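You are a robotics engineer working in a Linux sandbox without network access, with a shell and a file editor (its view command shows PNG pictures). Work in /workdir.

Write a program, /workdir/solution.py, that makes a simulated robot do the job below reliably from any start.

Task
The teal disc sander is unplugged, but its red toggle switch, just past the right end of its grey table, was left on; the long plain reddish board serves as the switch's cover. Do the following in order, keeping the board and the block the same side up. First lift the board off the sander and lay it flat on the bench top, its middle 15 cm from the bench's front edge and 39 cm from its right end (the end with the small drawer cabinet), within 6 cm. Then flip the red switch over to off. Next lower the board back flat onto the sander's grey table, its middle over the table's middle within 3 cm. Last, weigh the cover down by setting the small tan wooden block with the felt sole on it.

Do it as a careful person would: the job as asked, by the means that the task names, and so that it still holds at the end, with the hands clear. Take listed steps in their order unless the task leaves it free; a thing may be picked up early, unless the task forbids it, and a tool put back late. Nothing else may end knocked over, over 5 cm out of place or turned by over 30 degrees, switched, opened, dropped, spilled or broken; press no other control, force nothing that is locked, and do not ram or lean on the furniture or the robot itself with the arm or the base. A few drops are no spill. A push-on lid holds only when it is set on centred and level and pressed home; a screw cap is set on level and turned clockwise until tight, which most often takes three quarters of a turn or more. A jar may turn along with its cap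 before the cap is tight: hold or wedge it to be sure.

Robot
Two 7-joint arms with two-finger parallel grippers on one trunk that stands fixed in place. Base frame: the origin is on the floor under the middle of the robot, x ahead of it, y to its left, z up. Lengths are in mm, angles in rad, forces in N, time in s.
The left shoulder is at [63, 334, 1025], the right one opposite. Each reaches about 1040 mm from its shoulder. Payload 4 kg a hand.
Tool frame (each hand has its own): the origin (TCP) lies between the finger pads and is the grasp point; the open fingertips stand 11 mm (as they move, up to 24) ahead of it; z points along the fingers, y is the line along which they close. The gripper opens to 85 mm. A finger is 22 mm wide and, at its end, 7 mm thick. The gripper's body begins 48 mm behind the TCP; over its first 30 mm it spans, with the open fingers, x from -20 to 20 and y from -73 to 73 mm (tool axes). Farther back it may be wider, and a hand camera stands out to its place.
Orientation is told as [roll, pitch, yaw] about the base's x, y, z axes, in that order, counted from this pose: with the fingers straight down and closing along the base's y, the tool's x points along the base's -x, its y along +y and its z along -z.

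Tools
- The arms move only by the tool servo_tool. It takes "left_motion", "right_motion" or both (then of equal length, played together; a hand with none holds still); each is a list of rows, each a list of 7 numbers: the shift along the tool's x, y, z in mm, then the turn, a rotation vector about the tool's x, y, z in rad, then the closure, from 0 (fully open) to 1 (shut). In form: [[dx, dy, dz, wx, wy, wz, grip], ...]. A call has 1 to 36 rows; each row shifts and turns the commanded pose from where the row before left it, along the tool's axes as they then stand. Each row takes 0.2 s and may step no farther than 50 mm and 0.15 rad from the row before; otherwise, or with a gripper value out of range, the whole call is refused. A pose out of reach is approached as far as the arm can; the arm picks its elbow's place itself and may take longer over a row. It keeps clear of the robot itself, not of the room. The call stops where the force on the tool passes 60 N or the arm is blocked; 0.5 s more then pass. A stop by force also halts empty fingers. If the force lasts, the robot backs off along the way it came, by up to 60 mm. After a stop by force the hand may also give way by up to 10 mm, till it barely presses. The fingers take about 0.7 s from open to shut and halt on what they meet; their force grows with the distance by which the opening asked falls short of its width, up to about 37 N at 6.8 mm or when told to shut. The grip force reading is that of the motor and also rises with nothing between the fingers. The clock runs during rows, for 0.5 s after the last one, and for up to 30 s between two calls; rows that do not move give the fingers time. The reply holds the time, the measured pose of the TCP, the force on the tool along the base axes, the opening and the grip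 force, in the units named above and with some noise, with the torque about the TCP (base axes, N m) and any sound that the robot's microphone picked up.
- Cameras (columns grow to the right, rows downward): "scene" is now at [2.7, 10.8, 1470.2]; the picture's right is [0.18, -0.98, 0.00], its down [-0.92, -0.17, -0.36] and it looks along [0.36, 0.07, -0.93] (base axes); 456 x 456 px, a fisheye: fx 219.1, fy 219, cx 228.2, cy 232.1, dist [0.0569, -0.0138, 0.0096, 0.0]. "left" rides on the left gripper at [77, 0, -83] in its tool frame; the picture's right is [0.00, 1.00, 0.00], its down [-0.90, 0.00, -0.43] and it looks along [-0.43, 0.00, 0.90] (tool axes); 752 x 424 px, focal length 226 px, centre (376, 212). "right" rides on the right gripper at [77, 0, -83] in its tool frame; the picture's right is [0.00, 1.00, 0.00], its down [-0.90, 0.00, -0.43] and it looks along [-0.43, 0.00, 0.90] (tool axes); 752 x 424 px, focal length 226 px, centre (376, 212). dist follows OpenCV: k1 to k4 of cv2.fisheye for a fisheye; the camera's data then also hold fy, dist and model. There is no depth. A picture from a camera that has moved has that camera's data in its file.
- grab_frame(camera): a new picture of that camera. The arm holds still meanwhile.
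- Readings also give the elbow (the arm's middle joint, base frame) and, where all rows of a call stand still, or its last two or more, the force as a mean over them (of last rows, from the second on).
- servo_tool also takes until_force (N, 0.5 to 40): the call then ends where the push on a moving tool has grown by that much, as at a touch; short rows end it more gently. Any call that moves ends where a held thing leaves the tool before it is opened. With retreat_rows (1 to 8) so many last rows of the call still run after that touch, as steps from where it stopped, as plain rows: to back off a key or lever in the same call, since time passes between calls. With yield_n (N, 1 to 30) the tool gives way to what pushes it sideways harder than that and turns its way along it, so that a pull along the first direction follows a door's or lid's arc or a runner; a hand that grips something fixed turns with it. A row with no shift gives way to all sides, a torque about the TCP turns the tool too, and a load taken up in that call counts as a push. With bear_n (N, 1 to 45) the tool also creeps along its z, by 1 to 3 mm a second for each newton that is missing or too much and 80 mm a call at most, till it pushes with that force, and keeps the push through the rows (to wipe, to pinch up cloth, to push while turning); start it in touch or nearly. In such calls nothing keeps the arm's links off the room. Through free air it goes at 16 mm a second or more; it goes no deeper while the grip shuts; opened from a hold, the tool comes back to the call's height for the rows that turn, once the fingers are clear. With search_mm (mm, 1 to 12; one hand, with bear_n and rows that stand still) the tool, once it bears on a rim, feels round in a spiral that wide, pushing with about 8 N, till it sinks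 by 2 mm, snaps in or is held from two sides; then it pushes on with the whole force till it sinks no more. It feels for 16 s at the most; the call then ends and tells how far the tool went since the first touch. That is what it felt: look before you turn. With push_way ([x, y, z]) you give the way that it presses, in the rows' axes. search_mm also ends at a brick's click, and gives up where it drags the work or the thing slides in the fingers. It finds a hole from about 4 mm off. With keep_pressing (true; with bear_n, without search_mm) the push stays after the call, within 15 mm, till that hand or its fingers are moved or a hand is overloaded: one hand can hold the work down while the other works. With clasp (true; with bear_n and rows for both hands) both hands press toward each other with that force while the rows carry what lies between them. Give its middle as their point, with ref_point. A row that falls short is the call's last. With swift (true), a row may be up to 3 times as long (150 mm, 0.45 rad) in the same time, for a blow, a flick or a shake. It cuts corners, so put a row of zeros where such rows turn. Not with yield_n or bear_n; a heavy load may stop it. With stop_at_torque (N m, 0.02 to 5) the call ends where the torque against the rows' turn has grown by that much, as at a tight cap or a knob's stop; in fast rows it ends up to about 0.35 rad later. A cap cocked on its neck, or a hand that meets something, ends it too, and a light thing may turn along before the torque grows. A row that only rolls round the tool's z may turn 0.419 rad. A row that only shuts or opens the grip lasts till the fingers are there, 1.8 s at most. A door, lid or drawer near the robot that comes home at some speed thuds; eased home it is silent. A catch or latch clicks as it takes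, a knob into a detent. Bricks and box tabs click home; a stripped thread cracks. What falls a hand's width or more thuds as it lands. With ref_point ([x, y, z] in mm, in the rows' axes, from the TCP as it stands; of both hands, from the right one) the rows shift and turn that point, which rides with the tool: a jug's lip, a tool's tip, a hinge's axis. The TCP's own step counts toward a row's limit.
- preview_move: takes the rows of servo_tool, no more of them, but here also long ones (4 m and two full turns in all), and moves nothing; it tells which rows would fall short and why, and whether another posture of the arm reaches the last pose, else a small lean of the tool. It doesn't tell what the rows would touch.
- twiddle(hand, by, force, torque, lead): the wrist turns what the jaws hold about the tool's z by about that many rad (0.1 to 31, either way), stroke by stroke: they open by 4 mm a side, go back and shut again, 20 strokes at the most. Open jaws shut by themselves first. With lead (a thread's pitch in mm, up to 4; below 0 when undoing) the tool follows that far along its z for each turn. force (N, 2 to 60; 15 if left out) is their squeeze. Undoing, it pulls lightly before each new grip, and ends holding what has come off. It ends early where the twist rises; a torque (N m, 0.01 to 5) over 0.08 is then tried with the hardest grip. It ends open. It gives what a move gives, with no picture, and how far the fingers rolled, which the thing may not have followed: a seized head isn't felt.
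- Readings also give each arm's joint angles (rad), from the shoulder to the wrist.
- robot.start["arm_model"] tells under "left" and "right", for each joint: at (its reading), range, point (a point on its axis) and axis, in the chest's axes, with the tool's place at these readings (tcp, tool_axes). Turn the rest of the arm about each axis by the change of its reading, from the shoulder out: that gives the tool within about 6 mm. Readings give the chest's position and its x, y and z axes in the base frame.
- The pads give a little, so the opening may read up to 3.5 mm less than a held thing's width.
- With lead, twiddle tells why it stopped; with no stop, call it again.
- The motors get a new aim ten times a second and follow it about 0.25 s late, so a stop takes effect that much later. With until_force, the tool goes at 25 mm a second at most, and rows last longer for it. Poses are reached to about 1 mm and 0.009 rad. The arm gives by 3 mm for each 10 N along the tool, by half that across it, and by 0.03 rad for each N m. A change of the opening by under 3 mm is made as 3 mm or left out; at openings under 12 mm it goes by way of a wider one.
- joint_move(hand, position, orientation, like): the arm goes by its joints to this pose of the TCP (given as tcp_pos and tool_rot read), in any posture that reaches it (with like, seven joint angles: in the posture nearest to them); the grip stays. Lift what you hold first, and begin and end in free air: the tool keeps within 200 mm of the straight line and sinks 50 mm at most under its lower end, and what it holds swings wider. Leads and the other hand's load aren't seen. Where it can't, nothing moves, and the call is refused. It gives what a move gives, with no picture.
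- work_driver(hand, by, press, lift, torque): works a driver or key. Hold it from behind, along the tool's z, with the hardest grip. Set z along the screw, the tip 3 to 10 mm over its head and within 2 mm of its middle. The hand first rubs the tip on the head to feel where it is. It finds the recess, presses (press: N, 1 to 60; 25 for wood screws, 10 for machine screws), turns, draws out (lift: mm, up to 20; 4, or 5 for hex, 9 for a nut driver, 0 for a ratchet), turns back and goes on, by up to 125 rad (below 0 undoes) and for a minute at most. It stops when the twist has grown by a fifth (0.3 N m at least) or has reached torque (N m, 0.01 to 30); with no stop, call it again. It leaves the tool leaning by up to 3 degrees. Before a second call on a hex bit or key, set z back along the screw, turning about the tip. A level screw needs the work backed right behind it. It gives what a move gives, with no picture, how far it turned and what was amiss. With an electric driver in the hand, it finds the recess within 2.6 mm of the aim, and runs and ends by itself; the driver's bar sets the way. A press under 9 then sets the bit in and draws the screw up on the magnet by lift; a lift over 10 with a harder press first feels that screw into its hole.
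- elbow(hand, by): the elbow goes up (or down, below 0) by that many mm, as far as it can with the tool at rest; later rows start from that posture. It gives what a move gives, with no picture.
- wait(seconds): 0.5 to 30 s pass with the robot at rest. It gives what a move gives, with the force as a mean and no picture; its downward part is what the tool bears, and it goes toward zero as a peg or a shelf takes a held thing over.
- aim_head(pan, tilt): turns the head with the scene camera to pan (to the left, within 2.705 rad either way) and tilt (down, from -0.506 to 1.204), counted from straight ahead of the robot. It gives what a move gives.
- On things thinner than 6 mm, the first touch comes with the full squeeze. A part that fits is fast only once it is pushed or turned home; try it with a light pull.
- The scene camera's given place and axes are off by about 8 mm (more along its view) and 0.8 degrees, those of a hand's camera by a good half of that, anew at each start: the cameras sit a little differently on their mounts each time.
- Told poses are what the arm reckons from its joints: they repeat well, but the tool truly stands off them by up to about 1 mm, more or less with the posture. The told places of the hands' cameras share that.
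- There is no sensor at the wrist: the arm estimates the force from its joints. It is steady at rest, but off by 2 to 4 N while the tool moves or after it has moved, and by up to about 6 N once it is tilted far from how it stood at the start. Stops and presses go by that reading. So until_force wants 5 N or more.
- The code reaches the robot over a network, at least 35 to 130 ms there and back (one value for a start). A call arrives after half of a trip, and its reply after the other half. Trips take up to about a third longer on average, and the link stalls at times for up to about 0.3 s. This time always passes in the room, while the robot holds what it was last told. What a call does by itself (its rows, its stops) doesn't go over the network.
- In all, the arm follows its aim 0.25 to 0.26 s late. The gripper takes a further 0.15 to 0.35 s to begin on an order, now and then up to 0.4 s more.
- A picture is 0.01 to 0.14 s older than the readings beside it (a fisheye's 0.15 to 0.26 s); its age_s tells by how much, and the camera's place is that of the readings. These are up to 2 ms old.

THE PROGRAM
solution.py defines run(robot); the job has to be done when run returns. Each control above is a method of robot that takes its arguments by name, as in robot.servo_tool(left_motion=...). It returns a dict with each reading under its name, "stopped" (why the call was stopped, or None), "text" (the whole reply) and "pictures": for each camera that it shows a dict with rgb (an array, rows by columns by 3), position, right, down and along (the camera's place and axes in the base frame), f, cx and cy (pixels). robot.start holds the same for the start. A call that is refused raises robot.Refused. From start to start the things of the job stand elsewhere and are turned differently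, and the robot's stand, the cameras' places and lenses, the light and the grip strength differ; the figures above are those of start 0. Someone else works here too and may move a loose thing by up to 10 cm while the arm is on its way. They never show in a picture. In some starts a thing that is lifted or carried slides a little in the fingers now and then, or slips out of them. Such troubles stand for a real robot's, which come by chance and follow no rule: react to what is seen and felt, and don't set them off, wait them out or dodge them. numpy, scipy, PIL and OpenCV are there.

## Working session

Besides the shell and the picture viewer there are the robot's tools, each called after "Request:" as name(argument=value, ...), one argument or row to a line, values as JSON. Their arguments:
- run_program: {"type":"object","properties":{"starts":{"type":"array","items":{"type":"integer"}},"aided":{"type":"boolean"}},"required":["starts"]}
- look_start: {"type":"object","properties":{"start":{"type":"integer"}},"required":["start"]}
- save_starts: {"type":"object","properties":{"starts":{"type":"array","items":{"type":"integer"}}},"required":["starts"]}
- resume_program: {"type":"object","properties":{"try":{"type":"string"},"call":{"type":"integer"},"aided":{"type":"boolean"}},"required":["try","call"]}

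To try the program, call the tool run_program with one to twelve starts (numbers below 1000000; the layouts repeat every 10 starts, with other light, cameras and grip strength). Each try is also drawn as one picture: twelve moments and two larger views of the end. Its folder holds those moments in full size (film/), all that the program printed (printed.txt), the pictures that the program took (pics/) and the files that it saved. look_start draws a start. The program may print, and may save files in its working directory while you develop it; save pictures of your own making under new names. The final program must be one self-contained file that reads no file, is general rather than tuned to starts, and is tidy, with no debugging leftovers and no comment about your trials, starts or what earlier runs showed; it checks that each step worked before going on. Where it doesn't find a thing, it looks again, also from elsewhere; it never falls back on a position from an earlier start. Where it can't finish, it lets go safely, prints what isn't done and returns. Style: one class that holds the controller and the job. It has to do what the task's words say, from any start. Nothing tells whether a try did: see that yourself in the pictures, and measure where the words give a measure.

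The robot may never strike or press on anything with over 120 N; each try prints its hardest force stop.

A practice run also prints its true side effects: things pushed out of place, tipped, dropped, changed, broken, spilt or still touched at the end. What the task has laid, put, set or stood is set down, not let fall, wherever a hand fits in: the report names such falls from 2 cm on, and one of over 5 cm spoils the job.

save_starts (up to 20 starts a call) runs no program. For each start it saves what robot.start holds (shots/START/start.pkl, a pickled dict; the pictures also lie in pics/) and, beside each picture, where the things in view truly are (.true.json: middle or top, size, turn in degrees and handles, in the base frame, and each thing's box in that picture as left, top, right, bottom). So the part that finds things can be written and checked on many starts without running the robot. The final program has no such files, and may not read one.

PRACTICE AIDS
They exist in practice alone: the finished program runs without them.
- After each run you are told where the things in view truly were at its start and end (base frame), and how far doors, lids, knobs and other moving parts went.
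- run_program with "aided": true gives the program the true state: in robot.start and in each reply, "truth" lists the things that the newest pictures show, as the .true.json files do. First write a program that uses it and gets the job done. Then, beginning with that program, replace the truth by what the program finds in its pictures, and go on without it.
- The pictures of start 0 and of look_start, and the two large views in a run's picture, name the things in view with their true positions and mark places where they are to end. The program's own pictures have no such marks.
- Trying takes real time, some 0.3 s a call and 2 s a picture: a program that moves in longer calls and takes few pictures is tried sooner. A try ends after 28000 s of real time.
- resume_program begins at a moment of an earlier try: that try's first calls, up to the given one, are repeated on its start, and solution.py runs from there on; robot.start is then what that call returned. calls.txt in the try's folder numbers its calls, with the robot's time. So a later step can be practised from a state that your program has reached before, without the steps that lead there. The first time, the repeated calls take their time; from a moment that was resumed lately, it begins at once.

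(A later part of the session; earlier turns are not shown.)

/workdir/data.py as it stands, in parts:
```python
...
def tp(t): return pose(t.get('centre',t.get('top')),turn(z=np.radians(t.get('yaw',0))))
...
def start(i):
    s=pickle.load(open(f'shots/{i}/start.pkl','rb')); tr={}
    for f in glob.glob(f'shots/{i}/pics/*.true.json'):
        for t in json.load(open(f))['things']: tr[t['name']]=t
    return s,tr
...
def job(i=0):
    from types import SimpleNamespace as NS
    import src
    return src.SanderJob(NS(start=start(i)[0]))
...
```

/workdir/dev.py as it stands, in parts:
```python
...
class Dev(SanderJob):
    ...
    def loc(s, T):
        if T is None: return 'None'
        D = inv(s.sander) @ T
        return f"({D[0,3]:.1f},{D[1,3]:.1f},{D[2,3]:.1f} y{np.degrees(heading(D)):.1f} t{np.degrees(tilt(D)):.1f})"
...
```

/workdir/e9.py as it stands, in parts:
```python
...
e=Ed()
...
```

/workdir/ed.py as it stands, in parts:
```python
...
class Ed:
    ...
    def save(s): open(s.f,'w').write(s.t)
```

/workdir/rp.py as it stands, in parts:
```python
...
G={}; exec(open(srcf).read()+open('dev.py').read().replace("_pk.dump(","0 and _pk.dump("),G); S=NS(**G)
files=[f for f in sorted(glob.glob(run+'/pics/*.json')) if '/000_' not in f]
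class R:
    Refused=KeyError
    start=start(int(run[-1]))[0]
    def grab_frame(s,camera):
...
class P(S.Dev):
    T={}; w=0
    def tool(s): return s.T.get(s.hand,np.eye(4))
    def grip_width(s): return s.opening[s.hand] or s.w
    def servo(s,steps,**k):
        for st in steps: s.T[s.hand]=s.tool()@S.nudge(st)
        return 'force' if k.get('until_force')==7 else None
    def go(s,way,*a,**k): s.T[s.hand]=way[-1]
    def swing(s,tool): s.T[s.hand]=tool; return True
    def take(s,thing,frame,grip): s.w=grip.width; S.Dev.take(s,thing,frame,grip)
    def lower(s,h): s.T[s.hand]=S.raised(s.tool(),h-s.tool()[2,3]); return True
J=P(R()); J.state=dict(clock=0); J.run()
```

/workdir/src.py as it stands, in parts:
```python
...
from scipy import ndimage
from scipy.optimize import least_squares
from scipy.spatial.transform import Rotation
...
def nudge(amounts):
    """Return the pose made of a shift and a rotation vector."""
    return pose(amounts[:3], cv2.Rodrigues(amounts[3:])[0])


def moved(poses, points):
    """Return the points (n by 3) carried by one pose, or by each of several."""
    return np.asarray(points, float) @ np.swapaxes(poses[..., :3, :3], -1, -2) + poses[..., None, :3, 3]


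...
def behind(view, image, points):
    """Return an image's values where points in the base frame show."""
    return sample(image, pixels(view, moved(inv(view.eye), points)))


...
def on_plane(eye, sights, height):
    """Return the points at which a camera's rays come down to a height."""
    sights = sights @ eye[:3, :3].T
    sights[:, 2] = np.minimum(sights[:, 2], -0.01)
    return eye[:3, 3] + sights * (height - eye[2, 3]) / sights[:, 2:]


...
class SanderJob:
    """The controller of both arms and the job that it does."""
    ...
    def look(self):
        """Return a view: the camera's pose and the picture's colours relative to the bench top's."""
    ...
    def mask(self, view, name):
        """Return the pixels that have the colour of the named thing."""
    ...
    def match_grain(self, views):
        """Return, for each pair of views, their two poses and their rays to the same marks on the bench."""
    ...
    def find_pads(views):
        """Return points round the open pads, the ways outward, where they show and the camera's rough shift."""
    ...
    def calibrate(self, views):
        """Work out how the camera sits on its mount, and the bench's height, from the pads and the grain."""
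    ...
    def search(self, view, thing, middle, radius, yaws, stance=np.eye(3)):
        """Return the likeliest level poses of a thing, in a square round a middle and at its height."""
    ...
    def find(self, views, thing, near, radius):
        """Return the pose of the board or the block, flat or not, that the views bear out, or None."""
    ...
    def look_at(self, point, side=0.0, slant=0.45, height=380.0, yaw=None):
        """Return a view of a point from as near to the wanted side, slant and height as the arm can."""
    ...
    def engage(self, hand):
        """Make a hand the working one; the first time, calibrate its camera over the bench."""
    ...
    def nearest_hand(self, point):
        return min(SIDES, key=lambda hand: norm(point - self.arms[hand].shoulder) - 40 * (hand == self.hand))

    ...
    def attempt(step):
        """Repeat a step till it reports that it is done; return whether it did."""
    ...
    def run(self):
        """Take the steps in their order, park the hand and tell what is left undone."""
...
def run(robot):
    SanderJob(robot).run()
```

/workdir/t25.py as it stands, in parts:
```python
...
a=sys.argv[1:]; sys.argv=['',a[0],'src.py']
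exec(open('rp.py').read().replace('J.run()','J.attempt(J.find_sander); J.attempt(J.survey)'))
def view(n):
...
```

Request:
run_program(
  starts=[130,131,132,133,134,135,136,137,138,139],
)

```text
start 130: the program ran to its end; ended at 391 s after 159 calls; force stops 0; side effects: none; picture: runs/026_start130/film.png
truly, at the start (base frame, mm): plain mahogany board middle [558.0, -53.0, 1016.0], turned 0.0 degrees; sander table top [590.0, -50.0, 1010.0], turned 0.0 degrees; felt polishing block middle [744.0, 300.0, 894.0], turned -60.0 degrees; sanding disc middle [654.0, -50.0, 1015.0], turned to 0.0 degrees (shut 0.0, open 360.0); wax tin middle [580.0, 204.0, 895.0], turned -90.0 degrees
truly, at the end (base frame, mm): plain mahogany board middle [588.0, -50.0, 1016.0], turned 1.0 degrees; sander switch middle [608.0, -172.0, 966.0], turned to -24.0 degrees (shut -24.0, open 24.0); sander table top [590.0, -50.0, 1010.0], turned 0.0 degrees; felt polishing block middle [586.0, -52.0, 1036.0], turned -67.0 degrees; wood offcut middle [520.0, -620.0, 891.0], turned -82.0 degrees; wood offcut middle [533.0, -576.0, 891.0], turned -122.0 degrees
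truly, parts that move: sanding disc turns from 0 (shut) to 360 (open) degrees: 0 at the start, 0 to 0 on the way, 0 at the end; sander switch turns from -24 (shut) to 24 (open) degrees: 24 at the start, -24 to 24 on the way, -24 at the end; top left small parts cabinet drawer slides from 0 (shut) to 125 (open) mm: 0 at the start, 0 to 0 on the way, 0 at the end; right side bench drawer slides from 0 (shut) to 385 (open) mm: 0 at the start, 0 to 0 on the way, 0 at the end; middle second small parts cabinet drawer slides from 0 (shut) to 125 (open) mm: 0 at the start, 0 to 0 on the way, 0 at the end; middle left small parts cabinet drawer slides from 0 (shut) to 125 (open) mm: 0 at the start, 0 to 0 on the way, 0 at the end; bottom left small parts cabinet drawer slides from 0 (shut) to 125 (open) mm: 0 at the start, 0 to 0 on the way, 0 at the end; bottom second small parts cabinet drawer slides from 0 (shut) to 125 (open) mm: 0 at the start, 0 to 0 on the way, 0 at the end
The job is done.

start 131: the program ran to its end; ended at 1273 s after 411 calls; force stops 0; side effects: none; picture: runs/026_start131/film.png
truly, at the start (base frame, mm): plain mahogany board middle [326.0, -544.0, 1016.0], turned -45.0 degrees; side bench top top [473.0, -571.0, 880.0], turned -135.0 degrees; sander table top [311.0, -523.0, 1010.0], turned -45.0 degrees; felt polishing block middle [656.0, -279.0, 894.0], turned 134.0 degrees; sanding disc middle [357.0, -569.0, 1015.0], turned to 0.0 degrees (shut 0.0, open 360.0); wax tin middle [489.0, -331.0, 895.0], turned -135.0 degrees; oil pot middle [680.0, -182.0, 910.0], turned -45.0 degrees
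truly, at the end (base frame, mm): plain mahogany board middle [326.0, -544.0, 1016.0], turned -45.0 degrees; sander table top [311.0, -523.0, 1010.0], turned -45.0 degrees; felt polishing block middle [656.0, -279.0, 894.0], turned 134.0 degrees; sanding disc middle [357.0, -569.0, 1015.0], turned to 0.0 degrees (shut 0.0, open 360.0)
truly, parts that move: sanding disc turns from 0 (shut) to 360 (open) degrees: 0 at the start, 0 to 0 on the way, 0 at the end; right side bench drawer slides from 0 (shut) to 385 (open) mm: 0 at the start, 0 to 0 on the way, 0 at the end; sander switch turns from -24 (shut) to 24 (open) degrees: 24 at the start, 24 to 24 on the way, 24 at the end; top left small parts cabinet drawer slides from 0 (shut) to 125 (open) mm: 0 at the start, 0 to 0 on the way, 0 at the end; middle left small parts cabinet drawer slides from 0 (shut) to 125 (open) mm: 0 at the start, 0 to 0 on the way, 0 at the end; top second small parts cabinet drawer slides from 0 (shut) to 125 (open) mm: 0 at the start, 0 to 0 on the way, 0 at the end; bottom left small parts cabinet drawer slides from 0 (shut) to 125 (open) mm: 0 at the start, 0 to 0 on the way, 0 at the end; middle second small parts cabinet drawer slides from 0 (shut) to 125 (open) mm: 0 at the start, 0 to 0 on the way, 0 at the end
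Trying again: the board is not in sight
Trying again: the board is not in sight
Trying again: the board is not in sight
Trying again: the board is not in sight
Trying again: the board is not in sight
Trying again: the board is not in sight
Trying again: the board is not in sight
Trying again: the board is not in sight
Trying again: the board is not in sight
Trying again: the board is not in sight
Trying again: the board is not in sight
Trying again: the board is not in sight
Not done: laying the board on the bench; flipping the switch to off; laying the board back on the sander's table; weighing the board down there with the block

start 132: the program ran to its end; ended at 470 s after 180 calls; force stops 0; side effects: none; picture: runs/026_start132/film.png
truly, at the start (base frame, mm): plain mahogany board middle [359.0, -495.0, 1016.0], turned -45.0 degrees; sander table top [346.0, -488.0, 1010.0], turned -45.0 degrees; felt polishing block middle [462.0, -185.0, 894.0], turned -178.0 degrees; sanding disc middle [392.0, -534.0, 1015.0], turned to 0.0 degrees (shut 0.0, open 360.0); wax tin middle [531.0, -289.0, 895.0], turned -135.0 degrees
truly, at the end (base frame, mm): plain mahogany board middle [344.0, -485.0, 1016.0], turned -45.0 degrees; sander table top [346.0, -488.0, 1010.0], turned -45.0 degrees; felt polishing block middle [347.0, -485.0, 1036.0], turned -180.0 degrees; sanding disc middle [392.0, -534.0, 1015.0], turned to 0.0 degrees (shut 0.0, open 360.0)
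truly, parts that move: sanding disc turns from 0 (shut) to 360 (open) degrees: 0 at the start, 0 to 0 on the way, 0 at the end; right side bench drawer slides from 0 (shut) to 385 (open) mm: 0 at the start, 0 to 0 on the way, 0 at the end; top left small parts cabinet drawer slides from 0 (shut) to 125 (open) mm: 0 at the start, 0 to 0 on the way, 0 at the end; middle left small parts cabinet drawer slides from 0 (shut) to 125 (open) mm: 0 at the start, 0 to 0 on the way, 0 at the end; bottom left small parts cabinet drawer slides from 0 (shut) to 125 (open) mm: 0 at the start, 0 to 0 on the way, 0 at the end; top second small parts cabinet drawer slides from 0 (shut) to 125 (open) mm: 0 at the start, 0 to 0 on the way, 0 at the end; middle second small parts cabinet drawer slides from 0 (shut) to 125 (open) mm: 0 at the start, 0 to 0 on the way, 0 at the end; sander switch turns from -24 (shut) to 24 (open) degrees: 24 at the start, -24 to 24 on the way, -24 at the end
Trying again: the block is not where it was
The job is done.

start 133: the program ran to its end; ended at 360 s after 149 calls; force stops 0; side effects: none; picture: runs/026_start133/film.png
truly, at the start (base frame, mm): plain mahogany board middle [471.0, 331.0, 1016.0], turned 45.0 degrees; side bench top top [536.0, 508.0, 880.0], turned -45.0 degrees; sander table top [488.0, 346.0, 1010.0], turned 45.0 degrees; felt polishing block middle [193.0, 605.0, 894.0], turned -36.0 degrees; sanding disc middle [534.0, 392.0, 1015.0], turned to 0.0 degrees (shut 0.0, open 360.0); wax tin middle [308.0, 512.0, 895.0], turned -45.0 degrees
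truly, at the end (base frame, mm): plain mahogany board middle [487.0, 344.0, 1016.0], turned 45.0 degrees; side bench top top [536.0, 508.0, 880.0], turned -45.0 degrees; sander table top [488.0, 346.0, 1010.0], turned 45.0 degrees; felt polishing block middle [486.0, 343.0, 1036.0], turned -112.0 degrees; wax tin middle [308.0, 512.0, 895.0], turned -45.0 degrees; sanding disc middle [534.0, 392.0, 1015.0], turned to 0.0 degrees (shut 0.0, open 360.0)
truly, parts that move: sanding disc turns from 0 (shut) to 360 (open) degrees: 0 at the start, 0 to 0 on the way, 0 at the end; sander switch turns from -24 (shut) to 24 (open) degrees: 24 at the start, -24 to 24 on the way, -24 at the end; right side bench drawer slides from 0 (shut) to 385 (open) mm: 0 at the start, 0 to 0 on the way, 0 at the end; top left small parts cabinet drawer slides from 0 (shut) to 125 (open) mm: 0 at the start, 0 to 0 on the way, 0 at the end; middle left small parts cabinet drawer slides from 0 (shut) to 125 (open) mm: 0 at the start, 0 to 0 on the way, 0 at the end; top second small parts cabinet drawer slides from 0 (shut) to 125 (open) mm: 0 at the start, 0 to 0 on the way, 0 at the end; middle second small parts cabinet drawer slides from 0 (shut) to 125 (open) mm: 0 at the start, 0 to 0 on the way, 0 at the end; bottom left small parts cabinet drawer slides from 0 (shut) to 125 (open) mm: 0 at the start, 0 to 0 on the way, 0 at the end
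The job is done.

start 134: the program ran to its end; ended at 452 s after 195 calls; force stops 0; side effects: none; picture: runs/026_start134/film.png
truly, at the start (base frame, mm): plain mahogany board middle [660.0, -49.0, 1016.0], turned 0.0 degrees; sander switch middle [682.0, -172.0, 966.0], turned to 24.0 degrees (shut -24.0, open 24.0); sander table top [640.0, -50.0, 1010.0], turned 0.0 degrees; felt polishing block middle [678.0, 368.0, 894.0], turned -175.0 degrees; sanding disc middle [704.0, -50.0, 1015.0], turned to 0.0 degrees (shut 0.0, open 360.0); wax tin middle [630.0, 225.0, 895.0], turned -90.0 degrees
truly, at the end (base frame, mm): plain mahogany board middle [636.0, -52.0, 1016.0], turned -180.0 degrees; sander switch middle [658.0, -172.0, 966.0], turned to -24.0 degrees (shut -24.0, open 24.0); sander table top [640.0, -50.0, 1010.0], turned 0.0 degrees; felt polishing block middle [637.0, -53.0, 1036.0], turned 91.0 degrees
truly, parts that move: sander switch turns from -24 (shut) to 24 (open) degrees: 24 at the start, -24 to 24 on the way, -24 at the end; sanding disc turns from 0 (shut) to 360 (open) degrees: 0 at the start, 0 to 0 on the way, 0 at the end; right side bench drawer slides from 0 (shut) to 385 (open) mm: 0 at the start, 0 to 0 on the way, 0 at the end; top second small parts cabinet drawer slides from 0 (shut) to 125 (open) mm: 0 at the start, 0 to 0 on the way, 0 at the end; top left small parts cabinet drawer slides from 0 (shut) to 125 (open) mm: 0 at the start, 0 to 0 on the way, 0 at the end; middle left small parts cabinet drawer slides from 0 (shut) to 125 (open) mm: 0 at the start, 0 to 0 on the way, 0 at the end; bottom left small parts cabinet drawer slides from 0 (shut) to 125 (open) mm: 0 at the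 start, 0 to 0 on the way, 0 at the end; middle second small parts cabinet drawer slides from 0 (shut) to 125 (open) mm: 0 at the start, 0 to 0 on the way, 0 at the end
Trying again: the board has moved
The job is done.

start 135: the program ran to its end; ended at 356 s after 159 calls; force stops 0; side effects: none; picture: runs/026_start135/film.png
truly, at the start (base frame, mm): plain mahogany board middle [596.0, -4.0, 1016.0], turned 0.0 degrees; sander switch middle [632.0, -122.0, 966.0], turned to 24.0 degrees (shut -24.0, open 24.0); sander table top [590.0, 0.0, 1010.0], turned 0.0 degrees; felt polishing block middle [705.0, 306.0, 894.0], turned 34.0 degrees; sanding disc middle [654.0, 0.0, 1015.0], turned to 0.0 degrees (shut 0.0, open 360.0); wax tin middle [580.0, 274.0, 895.0], turned -90.0 degrees
truly, at the end (base frame, mm): plain mahogany board middle [588.0, -2.0, 1016.0], turned 0.0 degrees; side bench top top [738.0, 80.0, 880.0], turned -90.0 degrees; sander switch middle [608.0, -122.0, 966.0], turned to -24.0 degrees (shut -24.0, open 24.0); sander table top [590.0, 0.0, 1010.0], turned 0.0 degrees; felt polishing block middle [588.0, -2.0, 1036.0], turned 22.0 degrees; wood offcut middle [520.0, -570.0, 891.0], turned -82.0 degrees; wood offcut middle [533.0, -526.0, 891.0], turned -122.0 degrees
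truly, parts that move: sander switch turns from -24 (shut) to 24 (open) degrees: 24 at the start, -24 to 24 on the way, -24 at the end; sanding disc turns from 0 (shut) to 360 (open) degrees: 0 at the start, 0 to 0 on the way, 0 at the end; top second small parts cabinet drawer slides from 0 (shut) to 125 (open) mm: 0 at the start, 0 to 0 on the way, 0 at the end; top left small parts cabinet drawer slides from 0 (shut) to 125 (open) mm: 0 at the start, 0 to 0 on the way, 0 at the end; middle second small parts cabinet drawer slides from 0 (shut) to 125 (open) mm: 0 at the start, 0 to 0 on the way, 0 at the end; middle third small parts cabinet drawer slides from 0 (shut) to 125 (open) mm: 0 at the start, 0 to 0 on the way, 0 at the end; right side bench drawer slides from 0 (shut) to 385 (open) mm: 0 at the start, 0 to 0 on the way, 0 at the end; middle left small parts cabinet drawer slides from 0 (shut) to 125 (open) mm: 0 at the start, 0 to 0 on the way, 0 at the end
The job is done.

start 136: the program ran to its end; ended at 494 s after 200 calls; force stops 0; side effects: none; picture: runs/026_start136/film.png
truly, at the start (base frame, mm): plain mahogany board middle [496.0, 349.0, 1016.0], turned 45.0 degrees; side bench top top [536.0, 508.0, 880.0], turned -45.0 degrees; sander table top [488.0, 346.0, 1010.0], turned 45.0 degrees; felt polishing block middle [384.0, 675.0, 894.0], turned -103.0 degrees; sanding disc middle [534.0, 392.0, 1015.0], turned to 0.0 degrees (shut 0.0, open 360.0); wax tin middle [289.0, 532.0, 895.0], turned -45.0 degrees; oil pot middle [140.0, 723.0, 910.0], turned 45.0 degrees
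truly, at the end (base frame, mm): plain mahogany board middle [489.0, 342.0, 1016.0], turned 45.0 degrees; side bench top top [536.0, 508.0, 880.0], turned -45.0 degrees; sander table top [488.0, 346.0, 1010.0], turned 45.0 degrees; felt polishing block middle [487.0, 338.0, 1036.0], turned -113.0 degrees; wax tin middle [289.0, 532.0, 895.0], turned -45.0 degrees; sanding disc middle [534.0, 392.0, 1015.0], turned to 0.0 degrees (shut 0.0, open 360.0); oil pot middle [140.0, 723.0, 910.0], turned 45.0 degrees; oil bottle cap middle [234.0, 898.0, 1043.0], turned -45.0 degrees
truly, parts that move: sanding disc turns from 0 (shut) to 360 (open) degrees: 0 at the start, 0 to 0 on the way, 0 at the end; sander switch turns from -24 (shut) to 24 (open) degrees: 24 at the start, -24 to 24 on the way, -24 at the end; right side bench drawer slides from 0 (shut) to 385 (open) mm: 0 at the start, 0 to 0 on the way, 0 at the end; top left small parts cabinet drawer slides from 0 (shut) to 125 (open) mm: 0 at the start, 0 to 0 on the way, 0 at the end; middle left small parts cabinet drawer slides from 0 (shut) to 125 (open) mm: 0 at the start, 0 to 0 on the way, 0 at the end; top second small parts cabinet drawer slides from 0 (shut) to 125 (open) mm: 0 at the start, 0 to 0 on the way, 0 at the end; middle second small parts cabinet drawer slides from 0 (shut) to 125 (open) mm: 0 at the start, 0 to 0 on the way, 0 at the end; bottom left small parts cabinet drawer slides from 0 (shut) to 125 (open) mm: 0 at the start, 0 to 0 on the way, 0 at the end
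Trying again: the left arm was stopped: stopped in row 2 (left hand): the held thing left the tool; the commanded pose is now the measured one
Trying again: the block is not where it was
The job is done.

start 137: the program ran to its end; ended at 388 s after 159 calls; force stops 0; side effects: none; picture: runs/026_start137/film.png
truly, at the start (base frame, mm): plain mahogany board middle [668.0, -50.0, 1016.0], turned 0.0 degrees; side bench top top [788.0, 30.0, 880.0], turned -90.0 degrees; sander switch middle [682.0, -172.0, 966.0], turned to 24.0 degrees (shut -24.0, open 24.0); sander table top [640.0, -50.0, 1010.0], turned 0.0 degrees; felt polishing block middle [518.0, 386.0, 894.0], turned -58.0 degrees; wax tin middle [591.0, 260.0, 895.0], turned -90.0 degrees; sanding disc middle [704.0, -50.0, 1015.0], turned to 0.0 degrees (shut 0.0, open 360.0)
truly, at the end (base frame, mm): plain mahogany board middle [635.0, -52.0, 1016.0], turned -180.0 degrees; sander switch middle [658.0, -172.0, 966.0], turned to -24.0 degrees (shut -24.0, open 24.0); sander table top [640.0, -50.0, 1010.0], turned 0.0 degrees; felt polishing block middle [633.0, -52.0, 1036.0], turned -22.0 degrees
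truly, parts that move: sander switch turns from -24 (shut) to 24 (open) degrees: 24 at the start, -24 to 24 on the way, -24 at the end; sanding disc turns from 0 (shut) to 360 (open) degrees: 0 at the start, 0 to 0 on the way, 0 at the end; top second small parts cabinet drawer slides from 0 (shut) to 125 (open) mm: 0 at the start, 0 to 0 on the way, 0 at the end; top third small parts cabinet drawer slides from 0 (shut) to 125 (open) mm: 0 at the start, 0 to 0 on the way, 0 at the end; top left small parts cabinet drawer slides from 0 (shut) to 125 (open) mm: 0 at the start, 0 to 0 on the way, 0 at the end; right side bench drawer slides from 0 (shut) to 385 (open) mm: 0 at the start, 0 to 0 on the way, 0 at the end; middle left small parts cabinet drawer slides from 0 (shut) to 125 (open) mm: 0 at the start, 0 to 0 on the way, 0 at the end; bottom left small parts cabinet drawer slides from 0 (shut) to 125 (open) mm: 0 at the start, 0 to 0 on the way, 0 at the end
The job is done.

start 138: the program ran to its end; ended at 968 s after 282 calls; force stops 0; side effects: none; picture: runs/026_start138/film.png
truly, at the start (base frame, mm): plain mahogany board middle [332.0, -541.0, 1016.0], turned -45.0 degrees; side bench top top [472.0, -571.0, 880.0], turned -135.0 degrees; sander table top [311.0, -523.0, 1010.0], turned -45.0 degrees; felt polishing block middle [718.0, -400.0, 894.0], turned -123.0 degrees; sanding disc middle [357.0, -569.0, 1015.0], turned to 0.0 degrees (shut 0.0, open 360.0); wax tin middle [491.0, -329.0, 895.0], turned -135.0 degrees; oil pot middle [682.0, -180.0, 910.0], turned -45.0 degrees; mixing cup middle [774.0, -88.0, 910.0], turned -45.0 degrees
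truly, at the end (base frame, mm): plain mahogany board middle [303.0, -513.0, 1016.0], turned -44.0 degrees; sander table top [311.0, -523.0, 1010.0], turned -45.0 degrees; felt polishing block middle [306.0, -512.0, 1036.0], turned -66.0 degrees; sanding disc middle [357.0, -569.0, 1015.0], turned to -0.0 degrees (shut 0.0, open 360.0)
truly, parts that move: sanding disc turns from 0 (shut) to 360 (open) degrees: 0 at the start, 0 to 0 on the way, -0 at the end; right side bench drawer slides from 0 (shut) to 385 (open) mm: 0 at the start, 0 to 0 on the way, 0 at the end; sander switch turns from -24 (shut) to 24 (open) degrees: 24 at the start, -24 to 24 on the way, -24 at the end; top left small parts cabinet drawer slides from 0 (shut) to 125 (open) mm: 0 at the start, 0 to 0 on the way, 0 at the end; middle left small parts cabinet drawer slides from 0 (shut) to 125 (open) mm: 0 at the start, 0 to 0 on the way, 0 at the end; top second small parts cabinet drawer slides from 0 (shut) to 125 (open) mm: 0 at the start, 0 to 0 on the way, 0 at the end; middle second small parts cabinet drawer slides from 0 (shut) to 125 (open) mm: 0 at the start, 0 to 0 on the way, 0 at the end; bottom left small parts cabinet drawer slides from 0 (shut) to 125 (open) mm: 0 at the start, 0 to 0 on the way, 0 at the end
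Trying again: there is no way to move the board
Trying again: there is no way to move the board
Trying again: there is no way to move the board
Trying again: there is no way to move the board
Trying again: there is no way to move the board
Trying again: there is no way to move the board
Trying again: there is no way to move the board
Trying again: there is no way to move the board
Trying again: there is no way to move the board
Trying again: the block is not where it was
Trying again: the board is not where it was
The job is done.

start 139: the program ran to its end; ended at 364 s after 155 calls; force stops 0; side effects: none; picture: runs/026_start139/film.png
truly, at the start (base frame, mm): plain mahogany board middle [668.0, -102.0, 1016.0], turned 0.0 degrees; side bench top top [788.0, -20.0, 880.0], turned -90.0 degrees; sander switch middle [682.0, -222.0, 966.0], turned to 24.0 degrees (shut -24.0, open 24.0); sander table top [640.0, -100.0, 1010.0], turned 0.0 degrees; felt polishing block middle [725.0, 181.0, 894.0], turned 58.0 degrees; sanding disc middle [704.0, -100.0, 1015.0], turned to 0.0 degrees (shut 0.0, open 360.0); wax tin middle [630.0, 138.0, 895.0], turned -90.0 degrees
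truly, at the end (base frame, mm): plain mahogany board middle [638.0, -100.0, 1016.0], turned 0.0 degrees; sander switch middle [658.0, -222.0, 966.0], turned to -24.0 degrees (shut -24.0, open 24.0); sander table top [640.0, -100.0, 1010.0], turned 0.0 degrees; felt polishing block middle [638.0, -100.0, 1036.0], turned -1.0 degrees
truly, parts that move: sander switch turns from -24 (shut) to 24 (open) degrees: 24 at the start, -24 to 24 on the way, -24 at the end; sanding disc turns from 0 (shut) to 360 (open) degrees: 0 at the start, 0 to 0 on the way, 0 at the end; right side bench drawer slides from 0 (shut) to 385 (open) mm: 0 at the start, 0 to 0 on the way, 0 at the end; top second small parts cabinet drawer slides from 0 (shut) to 125 (open) mm: 0 at the start, 0 to 0 on the way, 0 at the end; top left small parts cabinet drawer slides from 0 (shut) to 125 (open) mm: 0 at the start, 0 to 0 on the way, 0 at the end; middle left small parts cabinet drawer slides from 0 (shut) to 125 (open) mm: 0 at the start, 0 to 0 on the way, 0 at the end; bottom left small parts cabinet drawer slides from 0 (shut) to 125 (open) mm: 0 at the start, 0 to 0 on the way, 0 at the end; middle second small parts cabinet drawer slides from 0 (shut) to 125 (open) mm: 0 at the start, 0 to 0 on the way, 0 at the end
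The job is done.
```

```bash
cd /workdir && export OMP_NUM_THREADS=1 OPENBLAS_NUM_THREADS=1 && cat > t28.py <<'E'
# replay the beginning of an unaided try; show the board mask in the first pair of board views
import sys
a=sys.argv[1:]; sys.argv=['',a[0],'src.py']
exec(open('rp.py').read().replace('J.run()','J.attempt(J.find_sander); J.attempt(J.survey)'))
spot=S.moved(J.sander,[(0,0,-130)])[0]; J.engage(J.nearest_hand(spot))
V=[J.look_at(spot,s) for s in (.7,-.7)]; r=J.find(V,S.BOARD,spot,400); out=[]
tr=tp(start(int(run[-1]))[1]['plain mahogany board']); print('truth',J.loc(tr),'tint',J.bench_tint)
for v in V:
    im=v.rgb.copy(); m=J.mask(v,'board'); e=m&~cv2.erode(m.astype(np.uint8),np.ones((3,3))).astype(bool); im[e]=(0,0,255); out.append(im[:340,60:700])
    P=S.moved(tr,[(0,y,6) for y in (-140,-70,0,70,140)])
    print('rgb',[S.behind(v,v.rgb[...,c],P).round().tolist() for c in range(3)],'red',S.behind(v,v.red,P).round(2).tolist(),'yel',S.behind(v,v.yellow,P).round(2).tolist())
Image.fromarray(np.hstack(out)).save(a[1])
E
python t28.py runs/026_start131 a.png | sed -E 's/([0-9]\.[0-9]{2})[0-9]+/\1/g'; python t28.py runs/026_start138 b.png | sed -E 's/([0-9]\.[0-9]{2})[0-9]+/\1/g'; python -c "
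from PIL import Image; import numpy as np
Image.fromarray(np.vstack([np.array(Image.open(f)) for f in ('a.png','b.png')])).save('v.png')"
```

```text
   19 calib right False [0. 0. 0.] [0.0, 0.0, 0.0] 880.0
   30 calib right False [0. 0. 0.] [0.0, 0.0, 0.0] 880.0
   35 survey True [ 304.  -527.6 1010. ] -45.2 corner (-159.7,-648.0,-130.0 y0.1 t0.0)
   19 calib right False [0. 0. 0.] [0.0, 0.0, 0.0] 880.0
   30 calib right False [0. 0. 0.] [0.0, 0.0, 0.0] 880.0
   35 survey True [ 309.1 -516.2 1010. ] -44.71 corner (-160.5,-650.4,-130.0 y0.1 t0.0)Traceback (most recent call last):
  File "/workdir/t28.py", line 6, in <module>
    V=[J.look_at(spot,s) for s in (.7,-.7)]; r=J.find(V,S.BOARD,spot,400); out=[]
       ~~~~~~~~~^^^^^^^^
  File "<string>", line 844, in look_at
  File "<string>", line 1335, in look
AttributeError: 'NoneType' object has no attribute 'f_code'
Traceback (most recent call last):
  File "/workdir/t28.py", line 6, in <module>
    V=[J.look_at(spot,s) for s in (.7,-.7)]; r=J.find(V,S.BOARD,spot,400); out=[]
       ~~~~~~~~~^^^^^^^^
  File "<string>", line 844, in look_at
  File "<string>", line 1335, in look
AttributeError: 'NoneType' object has no attribute 'f_code'
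```

```bash
cd /workdir && export OMP_NUM_THREADS=1 OPENBLAS_NUM_THREADS=1 && sed -i 's/^    T={}; w=0/    T={}; w=0\n    look=S.SanderJob.look if 0 else (lambda s: S.SanderJob.look(s))/' rp.py && cat > t29.py <<'E'
import sys
a=sys.argv[1:]; sys.argv=['',a[0],'src.py']
exec(open('rp.py').read().replace('J.run()','J.attempt(J.find_sander)'))
keep=[]
def cal(views):
    keep[:]=views
    pairs=J.match_grain(views); print('matches',[len(p[1]) for p in pairs])
    points,outward,spots,shift=J.find_pads(views); print('shift',shift)
    G['_np']=np
    r=S.SanderJob.calibrate(J,views); print('->',r); cal.last=(points,outward,spots,shift); return r
J.calibrate=cal
ls=G['least_squares']
def spy(f,x,**k):
    r=ls(f,x,**k)
    if k['f_scale']==1.5:
        m=np.abs(f(r.x)); print(' pads70',np.percentile(m[:48],70).round(2),'median',np.median(m).round(2),'n',len(m),'x',(r.x*[6,6,6,.46,.46,.46,30]).round(1),'pads',m[:48].reshape(6,8).mean(1).round(1))
    return r
G['least_squares']=spy
J.attempt(J.survey)
points,outward,spots,shift=cal.last
light=np.max([v.light for v in keep],axis=0); im=np.repeat(np.clip(np.exp(light)*220,0,255).astype(np.uint8)[...,None],3,2)
for x,y in spots.round().astype(int): im[y,x]=(255,0,0)
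top=np.hstack([cv2.resize(v.rgb,None,fx=.5,fy=.5,interpolation=cv2.INTER_AREA) for v in keep[:4]])
pad=cv2.resize(im[230:400,188:564],None,fx=2,fy=2,interpolation=cv2.INTER_NEAREST)
one=cv2.resize(keep[1].rgb[230:400,188:564],None,fx=2,fy=2,interpolation=cv2.INTER_NEAREST)
Image.fromarray(np.vstack([top,np.hstack([pad,one])])).save(a[1])
E
python t29.py runs/026_start131 a.png; python t29.py runs/026_start138 b.png; python -c "
from PIL import Image; import numpy as np
Image.fromarray(np.vstack([np.array(Image.open(f)) for f in ('a.png','b.png')])).save('v.png')"
```

```text
matches [188, 267, 257, 158, 286, 285]
shift [-5. -5. -2.]
 pads70 6.84 median 1.02 n 2937 x [-4.6 -7.3 -3.8 -0.  -0.2 -0.5  5.2] pads [7.1 0.8 4.8 8.7 0.5 6.2]
-> False
matches [188, 267, 257, 26, 71, 0, 174, 158, 286, 35, 76, 9, 142, 285, 47, 78, 7, 143, 117, 162, 62, 283, 185, 181, 185, 88, 176, 113]
shift [-5. -5. -2.]
 pads70 8.64 median 1.19 n 7657 x [-6.6 -5.7  2.9  0.1  0.  -0.3 -7.8] pads [ 5.7  1.7  6.   8.7 17.   8.2]
-> False
   35 survey True [ 304.  -527.6 1010. ] -45.2 corner (-159.7,-648.0,-130.0 y0.1 t0.0)
matches [212, 355, 357, 213, 377, 400]
shift [ 3. -3.  4.]
 pads70 3.75 median 0.62 n 3883 x [ 3.7 -1.5  4.1 -0.1 -0.1  0.4  0.3] pads [3.9 0.5 2.9 5.  0.5 3.3]
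-> False
matches [212, 355, 357, 26, 87, 1, 249, 213, 377, 36, 70, 5, 165, 400, 80, 111, 22, 196, 192, 295, 118, 469, 307, 315, 263, 183, 360, 230]
shift [ 3. -3.  4.]
 pads70 3.35 median 0.68 n 11443 x [ 4.4 -2.2  2.7 -0.1 -0.2  0.3  3.4] pads [3.5 0.6 3.2 0.6 4.8 1.8]
-> False
   35 survey True [ 309.1 -516.2 1010. ] -44.71 corner (-160.5,-650.4,-130.0 y0.1 t0.0)
```

View /workdir/v.png

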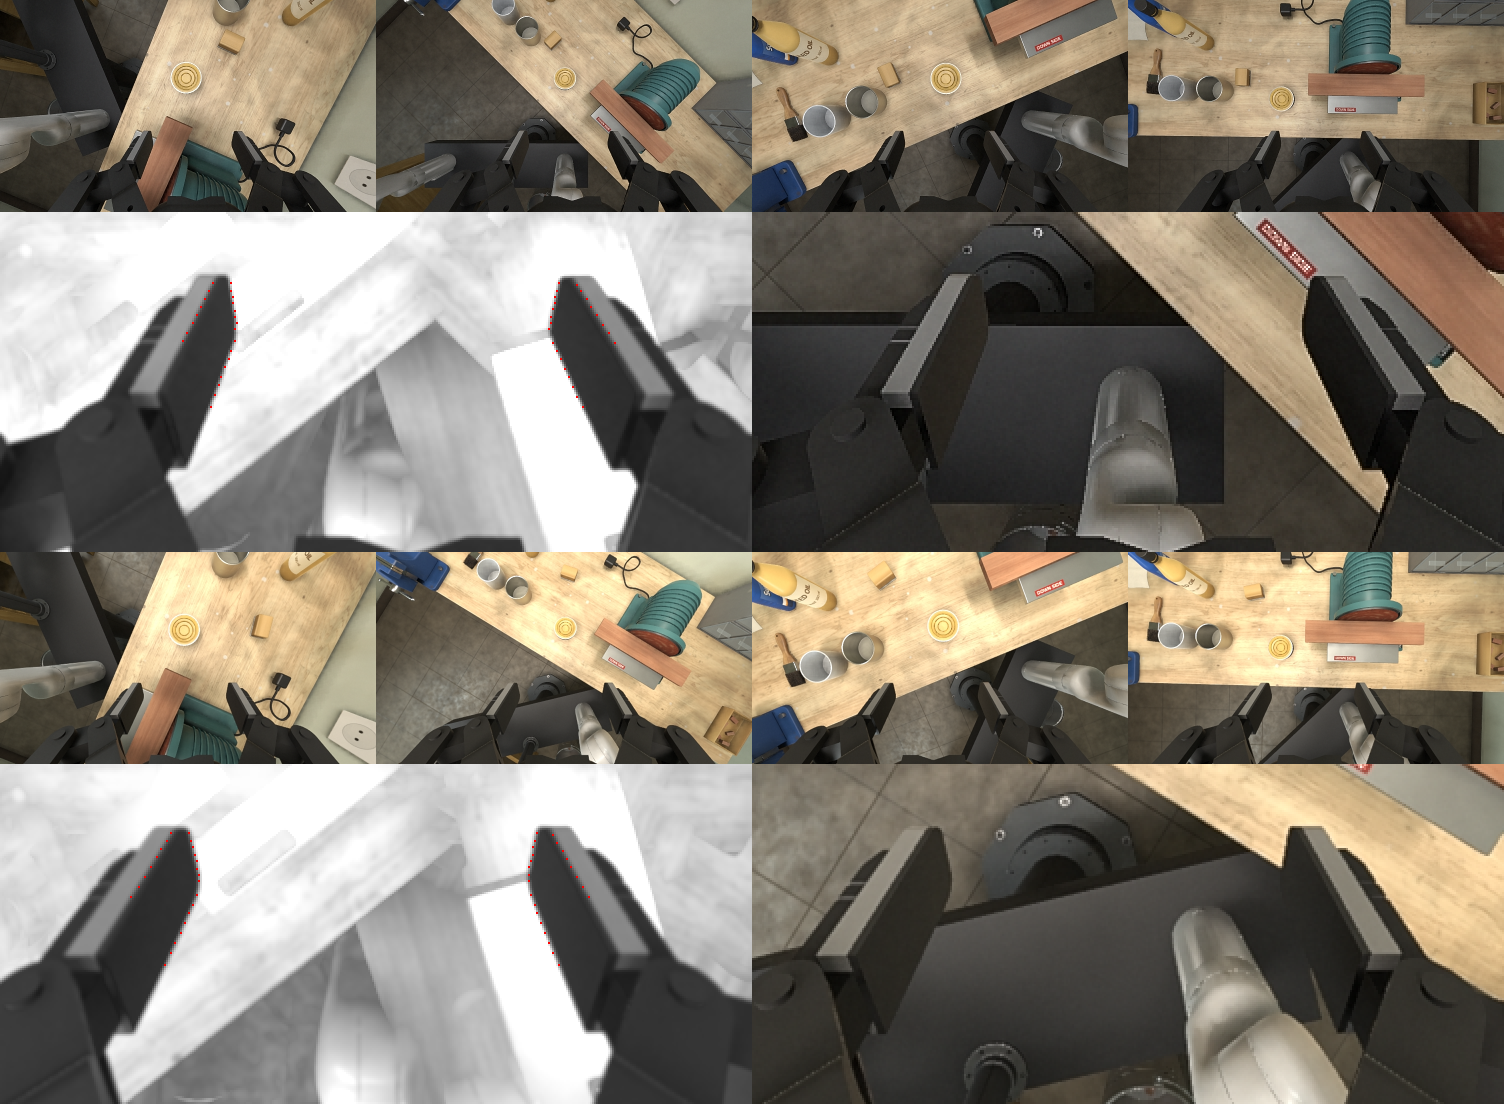

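```bash
cd /workdir && export OMP_NUM_THREADS=1 OPENBLAS_NUM_THREADS=1 && cat > t30.py <<'E'
# collect calibration data (first four views of the first camera) of all unaided tries
from data import *
import src as S, re
from PIL import Image
from multiprocessing import Pool
from types import SimpleNamespace as NS
def one(run):
    i=int(re.search(r'start(\d+)',run)[1]); J=job(i%10); J.sander=np.eye(4); out=[]
    F=[f for f in sorted(glob.glob(run+'/pics/*.json')) if '/000_' not in f and 'scene' not in f][2:]
    for cam in ('left','right'):
        Fc=[f for f in F if cam in f.split('/')[-1]][:4]
        if len(Fc)<4: continue
        V=[]
        for f in Fc:
            j=json.load(open(f)); p={k:np.array(x) for k,x in j.items()}; p['rgb']=np.array(Image.open(f[:-4]+'png').convert('RGB'))
            J.hand=cam; J.state={cam+'_grip_width':85.}; J.robot=NS(grab_frame=lambda camera:dict(pictures={camera:p})); V.append(J.look())
        out.append(dict(i=i,cam=cam,f=float(V[0].f),centre=V[0].centre,pairs=J.match_grain(V),pads=J.find_pads(V),keys=list(j),first=Fc[0]==F[0]))
    return out
if __name__=='__main__':
    with Pool(2) as Q: R=sum(Q.map(one,sorted(glob.glob('runs/014*')+glob.glob('runs/022*')+glob.glob('runs/02[56]*')),1),[])
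    pickle.dump(R,open('cal3.pkl','wb')); print(len(R),{tuple(r['keys']) for r in R})
E
python t30.py; cat > t31.py <<'E'
from data import *
import src as S
from scipy.optimize import least_squares
from types import SimpleNamespace as NS
from multiprocessing import Pool
inv=np.linalg.inv; np.set_printoptions(precision=2,suppress=True,linewidth=200)
R=pickle.load(open('cal3.pkl','rb'))
def solve(r,extra=(0,0,0,0),padw=2,grain=1):
    points,outward,spots,shift=r['pads']; units=np.r_[6,6,6,.008,.008,.008,30,extra]
    def fix(s,a):
        q=s[:,:2]*(1+a[7])+a[9:11]/r['f']; q=q*(1+a[8]*(q**2).sum(1,keepdims=True)); return np.c_[q,np.ones(len(q))]
    seen=np.c_[(spots-r['centre'])/r['f'],np.ones(48)]
    def mis(x):
        a=x*units; E=S.nudge(a[:6]); P=S.moved(inv(E),points)
        pads=padw*r['f']*((P[:,:2]/P[:,2:]-fix(seen,a)[:,:2])*outward).sum(1)
        g=[S.on_plane(e@E,fix(s,a),880+a[6])-S.on_plane(o@E,fix(t,a),880+a[6]) for e,s,o,t in r['pairs']]
        return np.r_[pads,grain*np.concatenate(g)[:,:2].ravel(),x]
    x=np.r_[shift/6,np.zeros(8)]
    for sc in (15,4,1.5): x=least_squares(mis,x,loss='cauchy',f_scale=sc).x
    m=np.abs(mis(x)); return x*units,np.percentile(m[:48],70)/padw,np.median(m[48:-11]),len(m)//2
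def row(r):
    a=solve(r); b=solve(r,(.02,0,0,0)); c=solve(r,(.02,.02,3,3))
    return f"{r['i']} {r['cam'][0]} f{r['f']:.0f} n{a[3]} base {a[1]:.2f} {a[2]:.2f} h{a[0][6]:.1f} | +f {b[1]:.2f} {b[2]:.2f} df{100*b[0][7]:.1f}% h{b[0][6]:.1f} | all {c[1]:.2f} {c[2]:.2f} df{100*c[0][7]:.1f}% k{c[0][8]:.3f} c{c[0][9:]} h{c[0][6]:.1f}"
if __name__=='__main__':
    with Pool(2) as Q: print('\n'.join(Q.map(row,[r for r in R if r['i'] in (101,108,111,118,121,128,131,138,132,133,134,137) and r['first']],1)))
E
python t31.py
```

```text
60 {('position', 'right', 'down', 'along', 'f', 'cx', 'cy', 'age_s')}
101 r f226 n1328 base 0.50 0.87 h1.4 | +f 0.31 0.84 df-0.9% h-0.7 | all 0.27 0.84 df-0.8% k-0.001 c[ 0.02 -0.25] h-0.7
108 r f226 n2194 base 0.19 0.46 h0.7 | +f 0.20 0.46 df0.1% h1.0 | all 0.65 0.45 df0.0% k-0.000 c[ 0.28 -0.53] h0.7
111 r f226 n1462 base 0.28 0.63 h-0.3 | +f 0.26 0.63 df-0.2% h-0.7 | all 0.32 0.62 df-0.2% k-0.000 c[0.12 0.11] h-0.8
118 r f226 n836 base 0.23 0.93 h-0.3 | +f 0.22 0.93 df0.2% h0.1 | all 0.23 0.91 df0.1% k0.001 c[ 0.01 -0.05] h0.3
121 r f226 n1617 base 0.29 0.60 h-0.3 | +f 0.24 0.56 df0.6% h1.2 | all 0.25 0.56 df0.7% k-0.000 c[-0.29 -0.26] h1.3
128 r f226 n1428 base 0.23 0.73 h1.2 | +f 0.22 0.73 df0.0% h1.3 | all 0.30 0.73 df0.1% k-0.000 c[-0.13 -0.17] h1.4
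131 r f226 n1470 base 3.42 1.01 h5.2 | +f 1.74 0.82 df-2.5% h-2.9 | all 7.19 0.61 df-1.7% k-0.002 c[1.95 2.54] h-4.3
132 r f226 n1485 base 1.32 0.59 h0.3 | +f 0.81 0.55 df-0.9% h-2.0 | all 2.19 0.49 df-0.8% k0.000 c[0.5  0.69] h-2.0
133 l f226 n837 base 0.53 0.77 h-0.4 | +f 0.37 0.75 df0.7% h1.2 | all 0.38 0.75 df0.7% k0.001 c[-0.19 -0.08] h1.3
134 r f226 n1234 base 0.29 0.42 h0.8 | +f 0.28 0.42 df0.1% h1.1 | all 0.46 0.39 df0.1% k-0.001 c[-0.25 -0.5 ] h0.8
137 r f226 n1712 base 0.42 0.33 h0.6 | +f 0.41 0.34 df-0.1% h0.3 | all 0.27 0.31 df-0.1% k-0.000 c[-0.32 -0.14] h0.2
138 r f226 n1943 base 1.87 0.61 h0.3 | +f 1.34 0.53 df1.2% h3.7 | all 4.07 0.44 df0.9% k-0.001 c[-0.96 -1.67] h3.6
```

```bash
cd /workdir && export OMP_NUM_THREADS=1 OPENBLAS_NUM_THREADS=1 && cat > t32.py <<'E'
from t31 import *
def per(r,**k):
    a,p70,med,n=solve(r,**k); E=S.nudge(a[:6]); out=[]
    def fix(s):
        q=s[:,:2]*(1+a[7]); return np.c_[q,np.ones(len(q))]
    for e,s,o,t in r['pairs']:
        d=(S.on_plane(e@E,fix(s),880+a[6])-S.on_plane(o@E,fix(t),880+a[6]))[:,:2]; out.append(np.median(d,0).round(1).tolist())
    return f"  pads {p70:.2f} shift {a[:3].round(1)} rot {np.degrees(a[3:6]).round(2)} h {a[6]:.1f} df {100*a[7]:.1f} {out}"
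for i in (131,138,132,128):
    r=[r for r in R if r['i']==i and r['first']][0]; print(i,r['pads'][3])
    for k in (dict(extra=(.02,0,0,0),grain=.001),dict(extra=(0,0,0,0),grain=.2),dict(extra=(.02,0,0,0),grain=.2),dict(extra=(.02,0,0,0),grain=1,padw=1e-3)): print(per(r,**k))
E
python t32.py
```

```text
131 [-5. -5. -2.]
  pads 0.15 shift [-4.7 -3.9 -2.2] rot [ 0.24 -0.04 -0.11] h 0.6 df 0.2 [[0.3, -0.1], [5.1, -1.4], [2.5, -1.5], [3.8, -1.1], [1.4, -1.2], [-2.4, 0.1]]
  pads 0.39 shift [-4.6 -4.1 -2.2] rot [ 0.29 -0.21 -0.43] h 1.8 df 0.0 [[-1.7, -1.6], [1.2, -1.1], [-0.5, -1.8], [2.4, 0.7], [0.9, 0.1], [-1.6, -0.7]]
  pads 0.32 shift [-4.3 -3.6 -5.8] rot [ 0.43 -0.28 -0.27] h -4.7 df -2.7 [[-0.7, -1.9], [0.8, -0.9], [-0.2, -1.1], [1.2, 1.0], [0.2, 1.0], [-0.9, 0.1]]
  pads 10.32 shift [ -4.5  -4.3 -22.2] rot [ 0.29 -0.28 -0.24] h 16.2 df -2.1 [[0.1, -1.4], [0.6, 0.0], [0.1, -0.5], [0.2, 1.5], [-0.2, 1.1], [-0.3, -0.4]]
138 [ 3. -3.  4.]
  pads 0.22 shift [ 3.8 -2.9  2.5] rot [-0.01 -0.27  0.17] h 0.9 df -0.9 [[-1.2, 0.8], [-2.7, 2.6], [-2.0, 2.5], [-1.1, 1.9], [-0.1, 1.8], [0.9, -0.3]]
  pads 0.26 shift [ 3.7 -3.1  3.5] rot [-0.25 -0.15  0.34] h 1.9 df 0.0 [[1.2, 0.4], [-0.5, 0.5], [0.5, 1.0], [-1.5, 0.2], [-0.7, 0.4], [0.9, 0.3]]
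  pads 0.21 shift [ 3.6 -3.3  5. ] rot [-0.32 -0.11  0.27] h 5.0 df 1.3 [[0.8, 0.5], [-0.4, 0.5], [0.3, 0.6], [-1.0, 0.1], [-0.4, -0.0], [0.6, -0.0]]
  pads 17.56 shift [ 3.8 -3.6 24. ] rot [-0.28 -0.1   0.16] h -16.9 df 1.0 [[0.1, 0.5], [-0.2, -0.1], [0.0, 0.2], [-0.1, -0.4], [-0.0, -0.3], [0.2, 0.2]]
132 [3. 1. 5.]
  pads 0.24 shift [3.1 1.8 5.2] rot [ 0.15 -0.21  0.07] h -0.1 df 0.7 [[1.4, -4.3], [-2.0, -5.2], [-1.6, -6.1], [-3.0, -1.3], [-2.7, -2.5], [0.4, -1.0]]
  pads 0.28 shift [2.5 2.6 4.3] rot [ 0.63  0.06 -0.03] h -0.1 df 0.0 [[-0.8, -0.6], [0.4, -0.6], [-0.0, -0.8], [1.1, 0.1], [0.5, -0.2], [-0.5, -0.2]]
  pads 0.25 shift [2.6 2.8 3. ] rot [0.69 0.04 0.01] h -2.7 df -1.1 [[-0.4, -0.8], [0.3, -0.5], [0.1, -0.4], [0.7, 0.2], [0.3, 0.3], [-0.4, 0.1]]
  pads 7.47 shift [ 2.1  2.4 -7.4] rot [0.62 0.05 0.15] h 10.2 df -0.7 [[0.1, -0.4], [0.1, 0.1], [0.1, -0.0], [-0.0, 0.4], [-0.1, 0.2], [-0.0, -0.1]]
128 [4. 4. 4.]
  pads 0.19 shift [4.  4.2 1.8] rot [ 0.07  0.13 -0.23] h 1.1 df -1.7 [[-1.7, -1.5], [-3.9, -0.0], [-4.9, 0.8], [-2.2, 2.0], [-2.7, 2.5], [-0.7, -0.0]]
  pads 0.20 shift [2.8 3.7 3.7] rot [-0.15  0.62 -0.48] h 2.2 df 0.0 [[0.1, 0.4], [-0.1, -0.2], [0.1, 0.3], [-0.3, -0.2], [-0.0, -0.1], [0.2, 0.3]]
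  pads 0.19 shift [2.8 3.8 3.5] rot [-0.14  0.62 -0.47] h 1.7 df -0.2 [[0.2, 0.4], [-0.2, -0.2], [0.1, 0.4], [-0.4, -0.2], [-0.1, 0.0], [0.2, 0.4]]
  pads 3.73 shift [3.1 3.3 8.7] rot [-0.19  0.6  -0.57] h -4.1 df -0.0 [[-0.0, 0.4], [-0.1, -0.1], [-0.0, 0.2], [-0.1, -0.2], [0.0, -0.3], [0.1, -0.0]]
```

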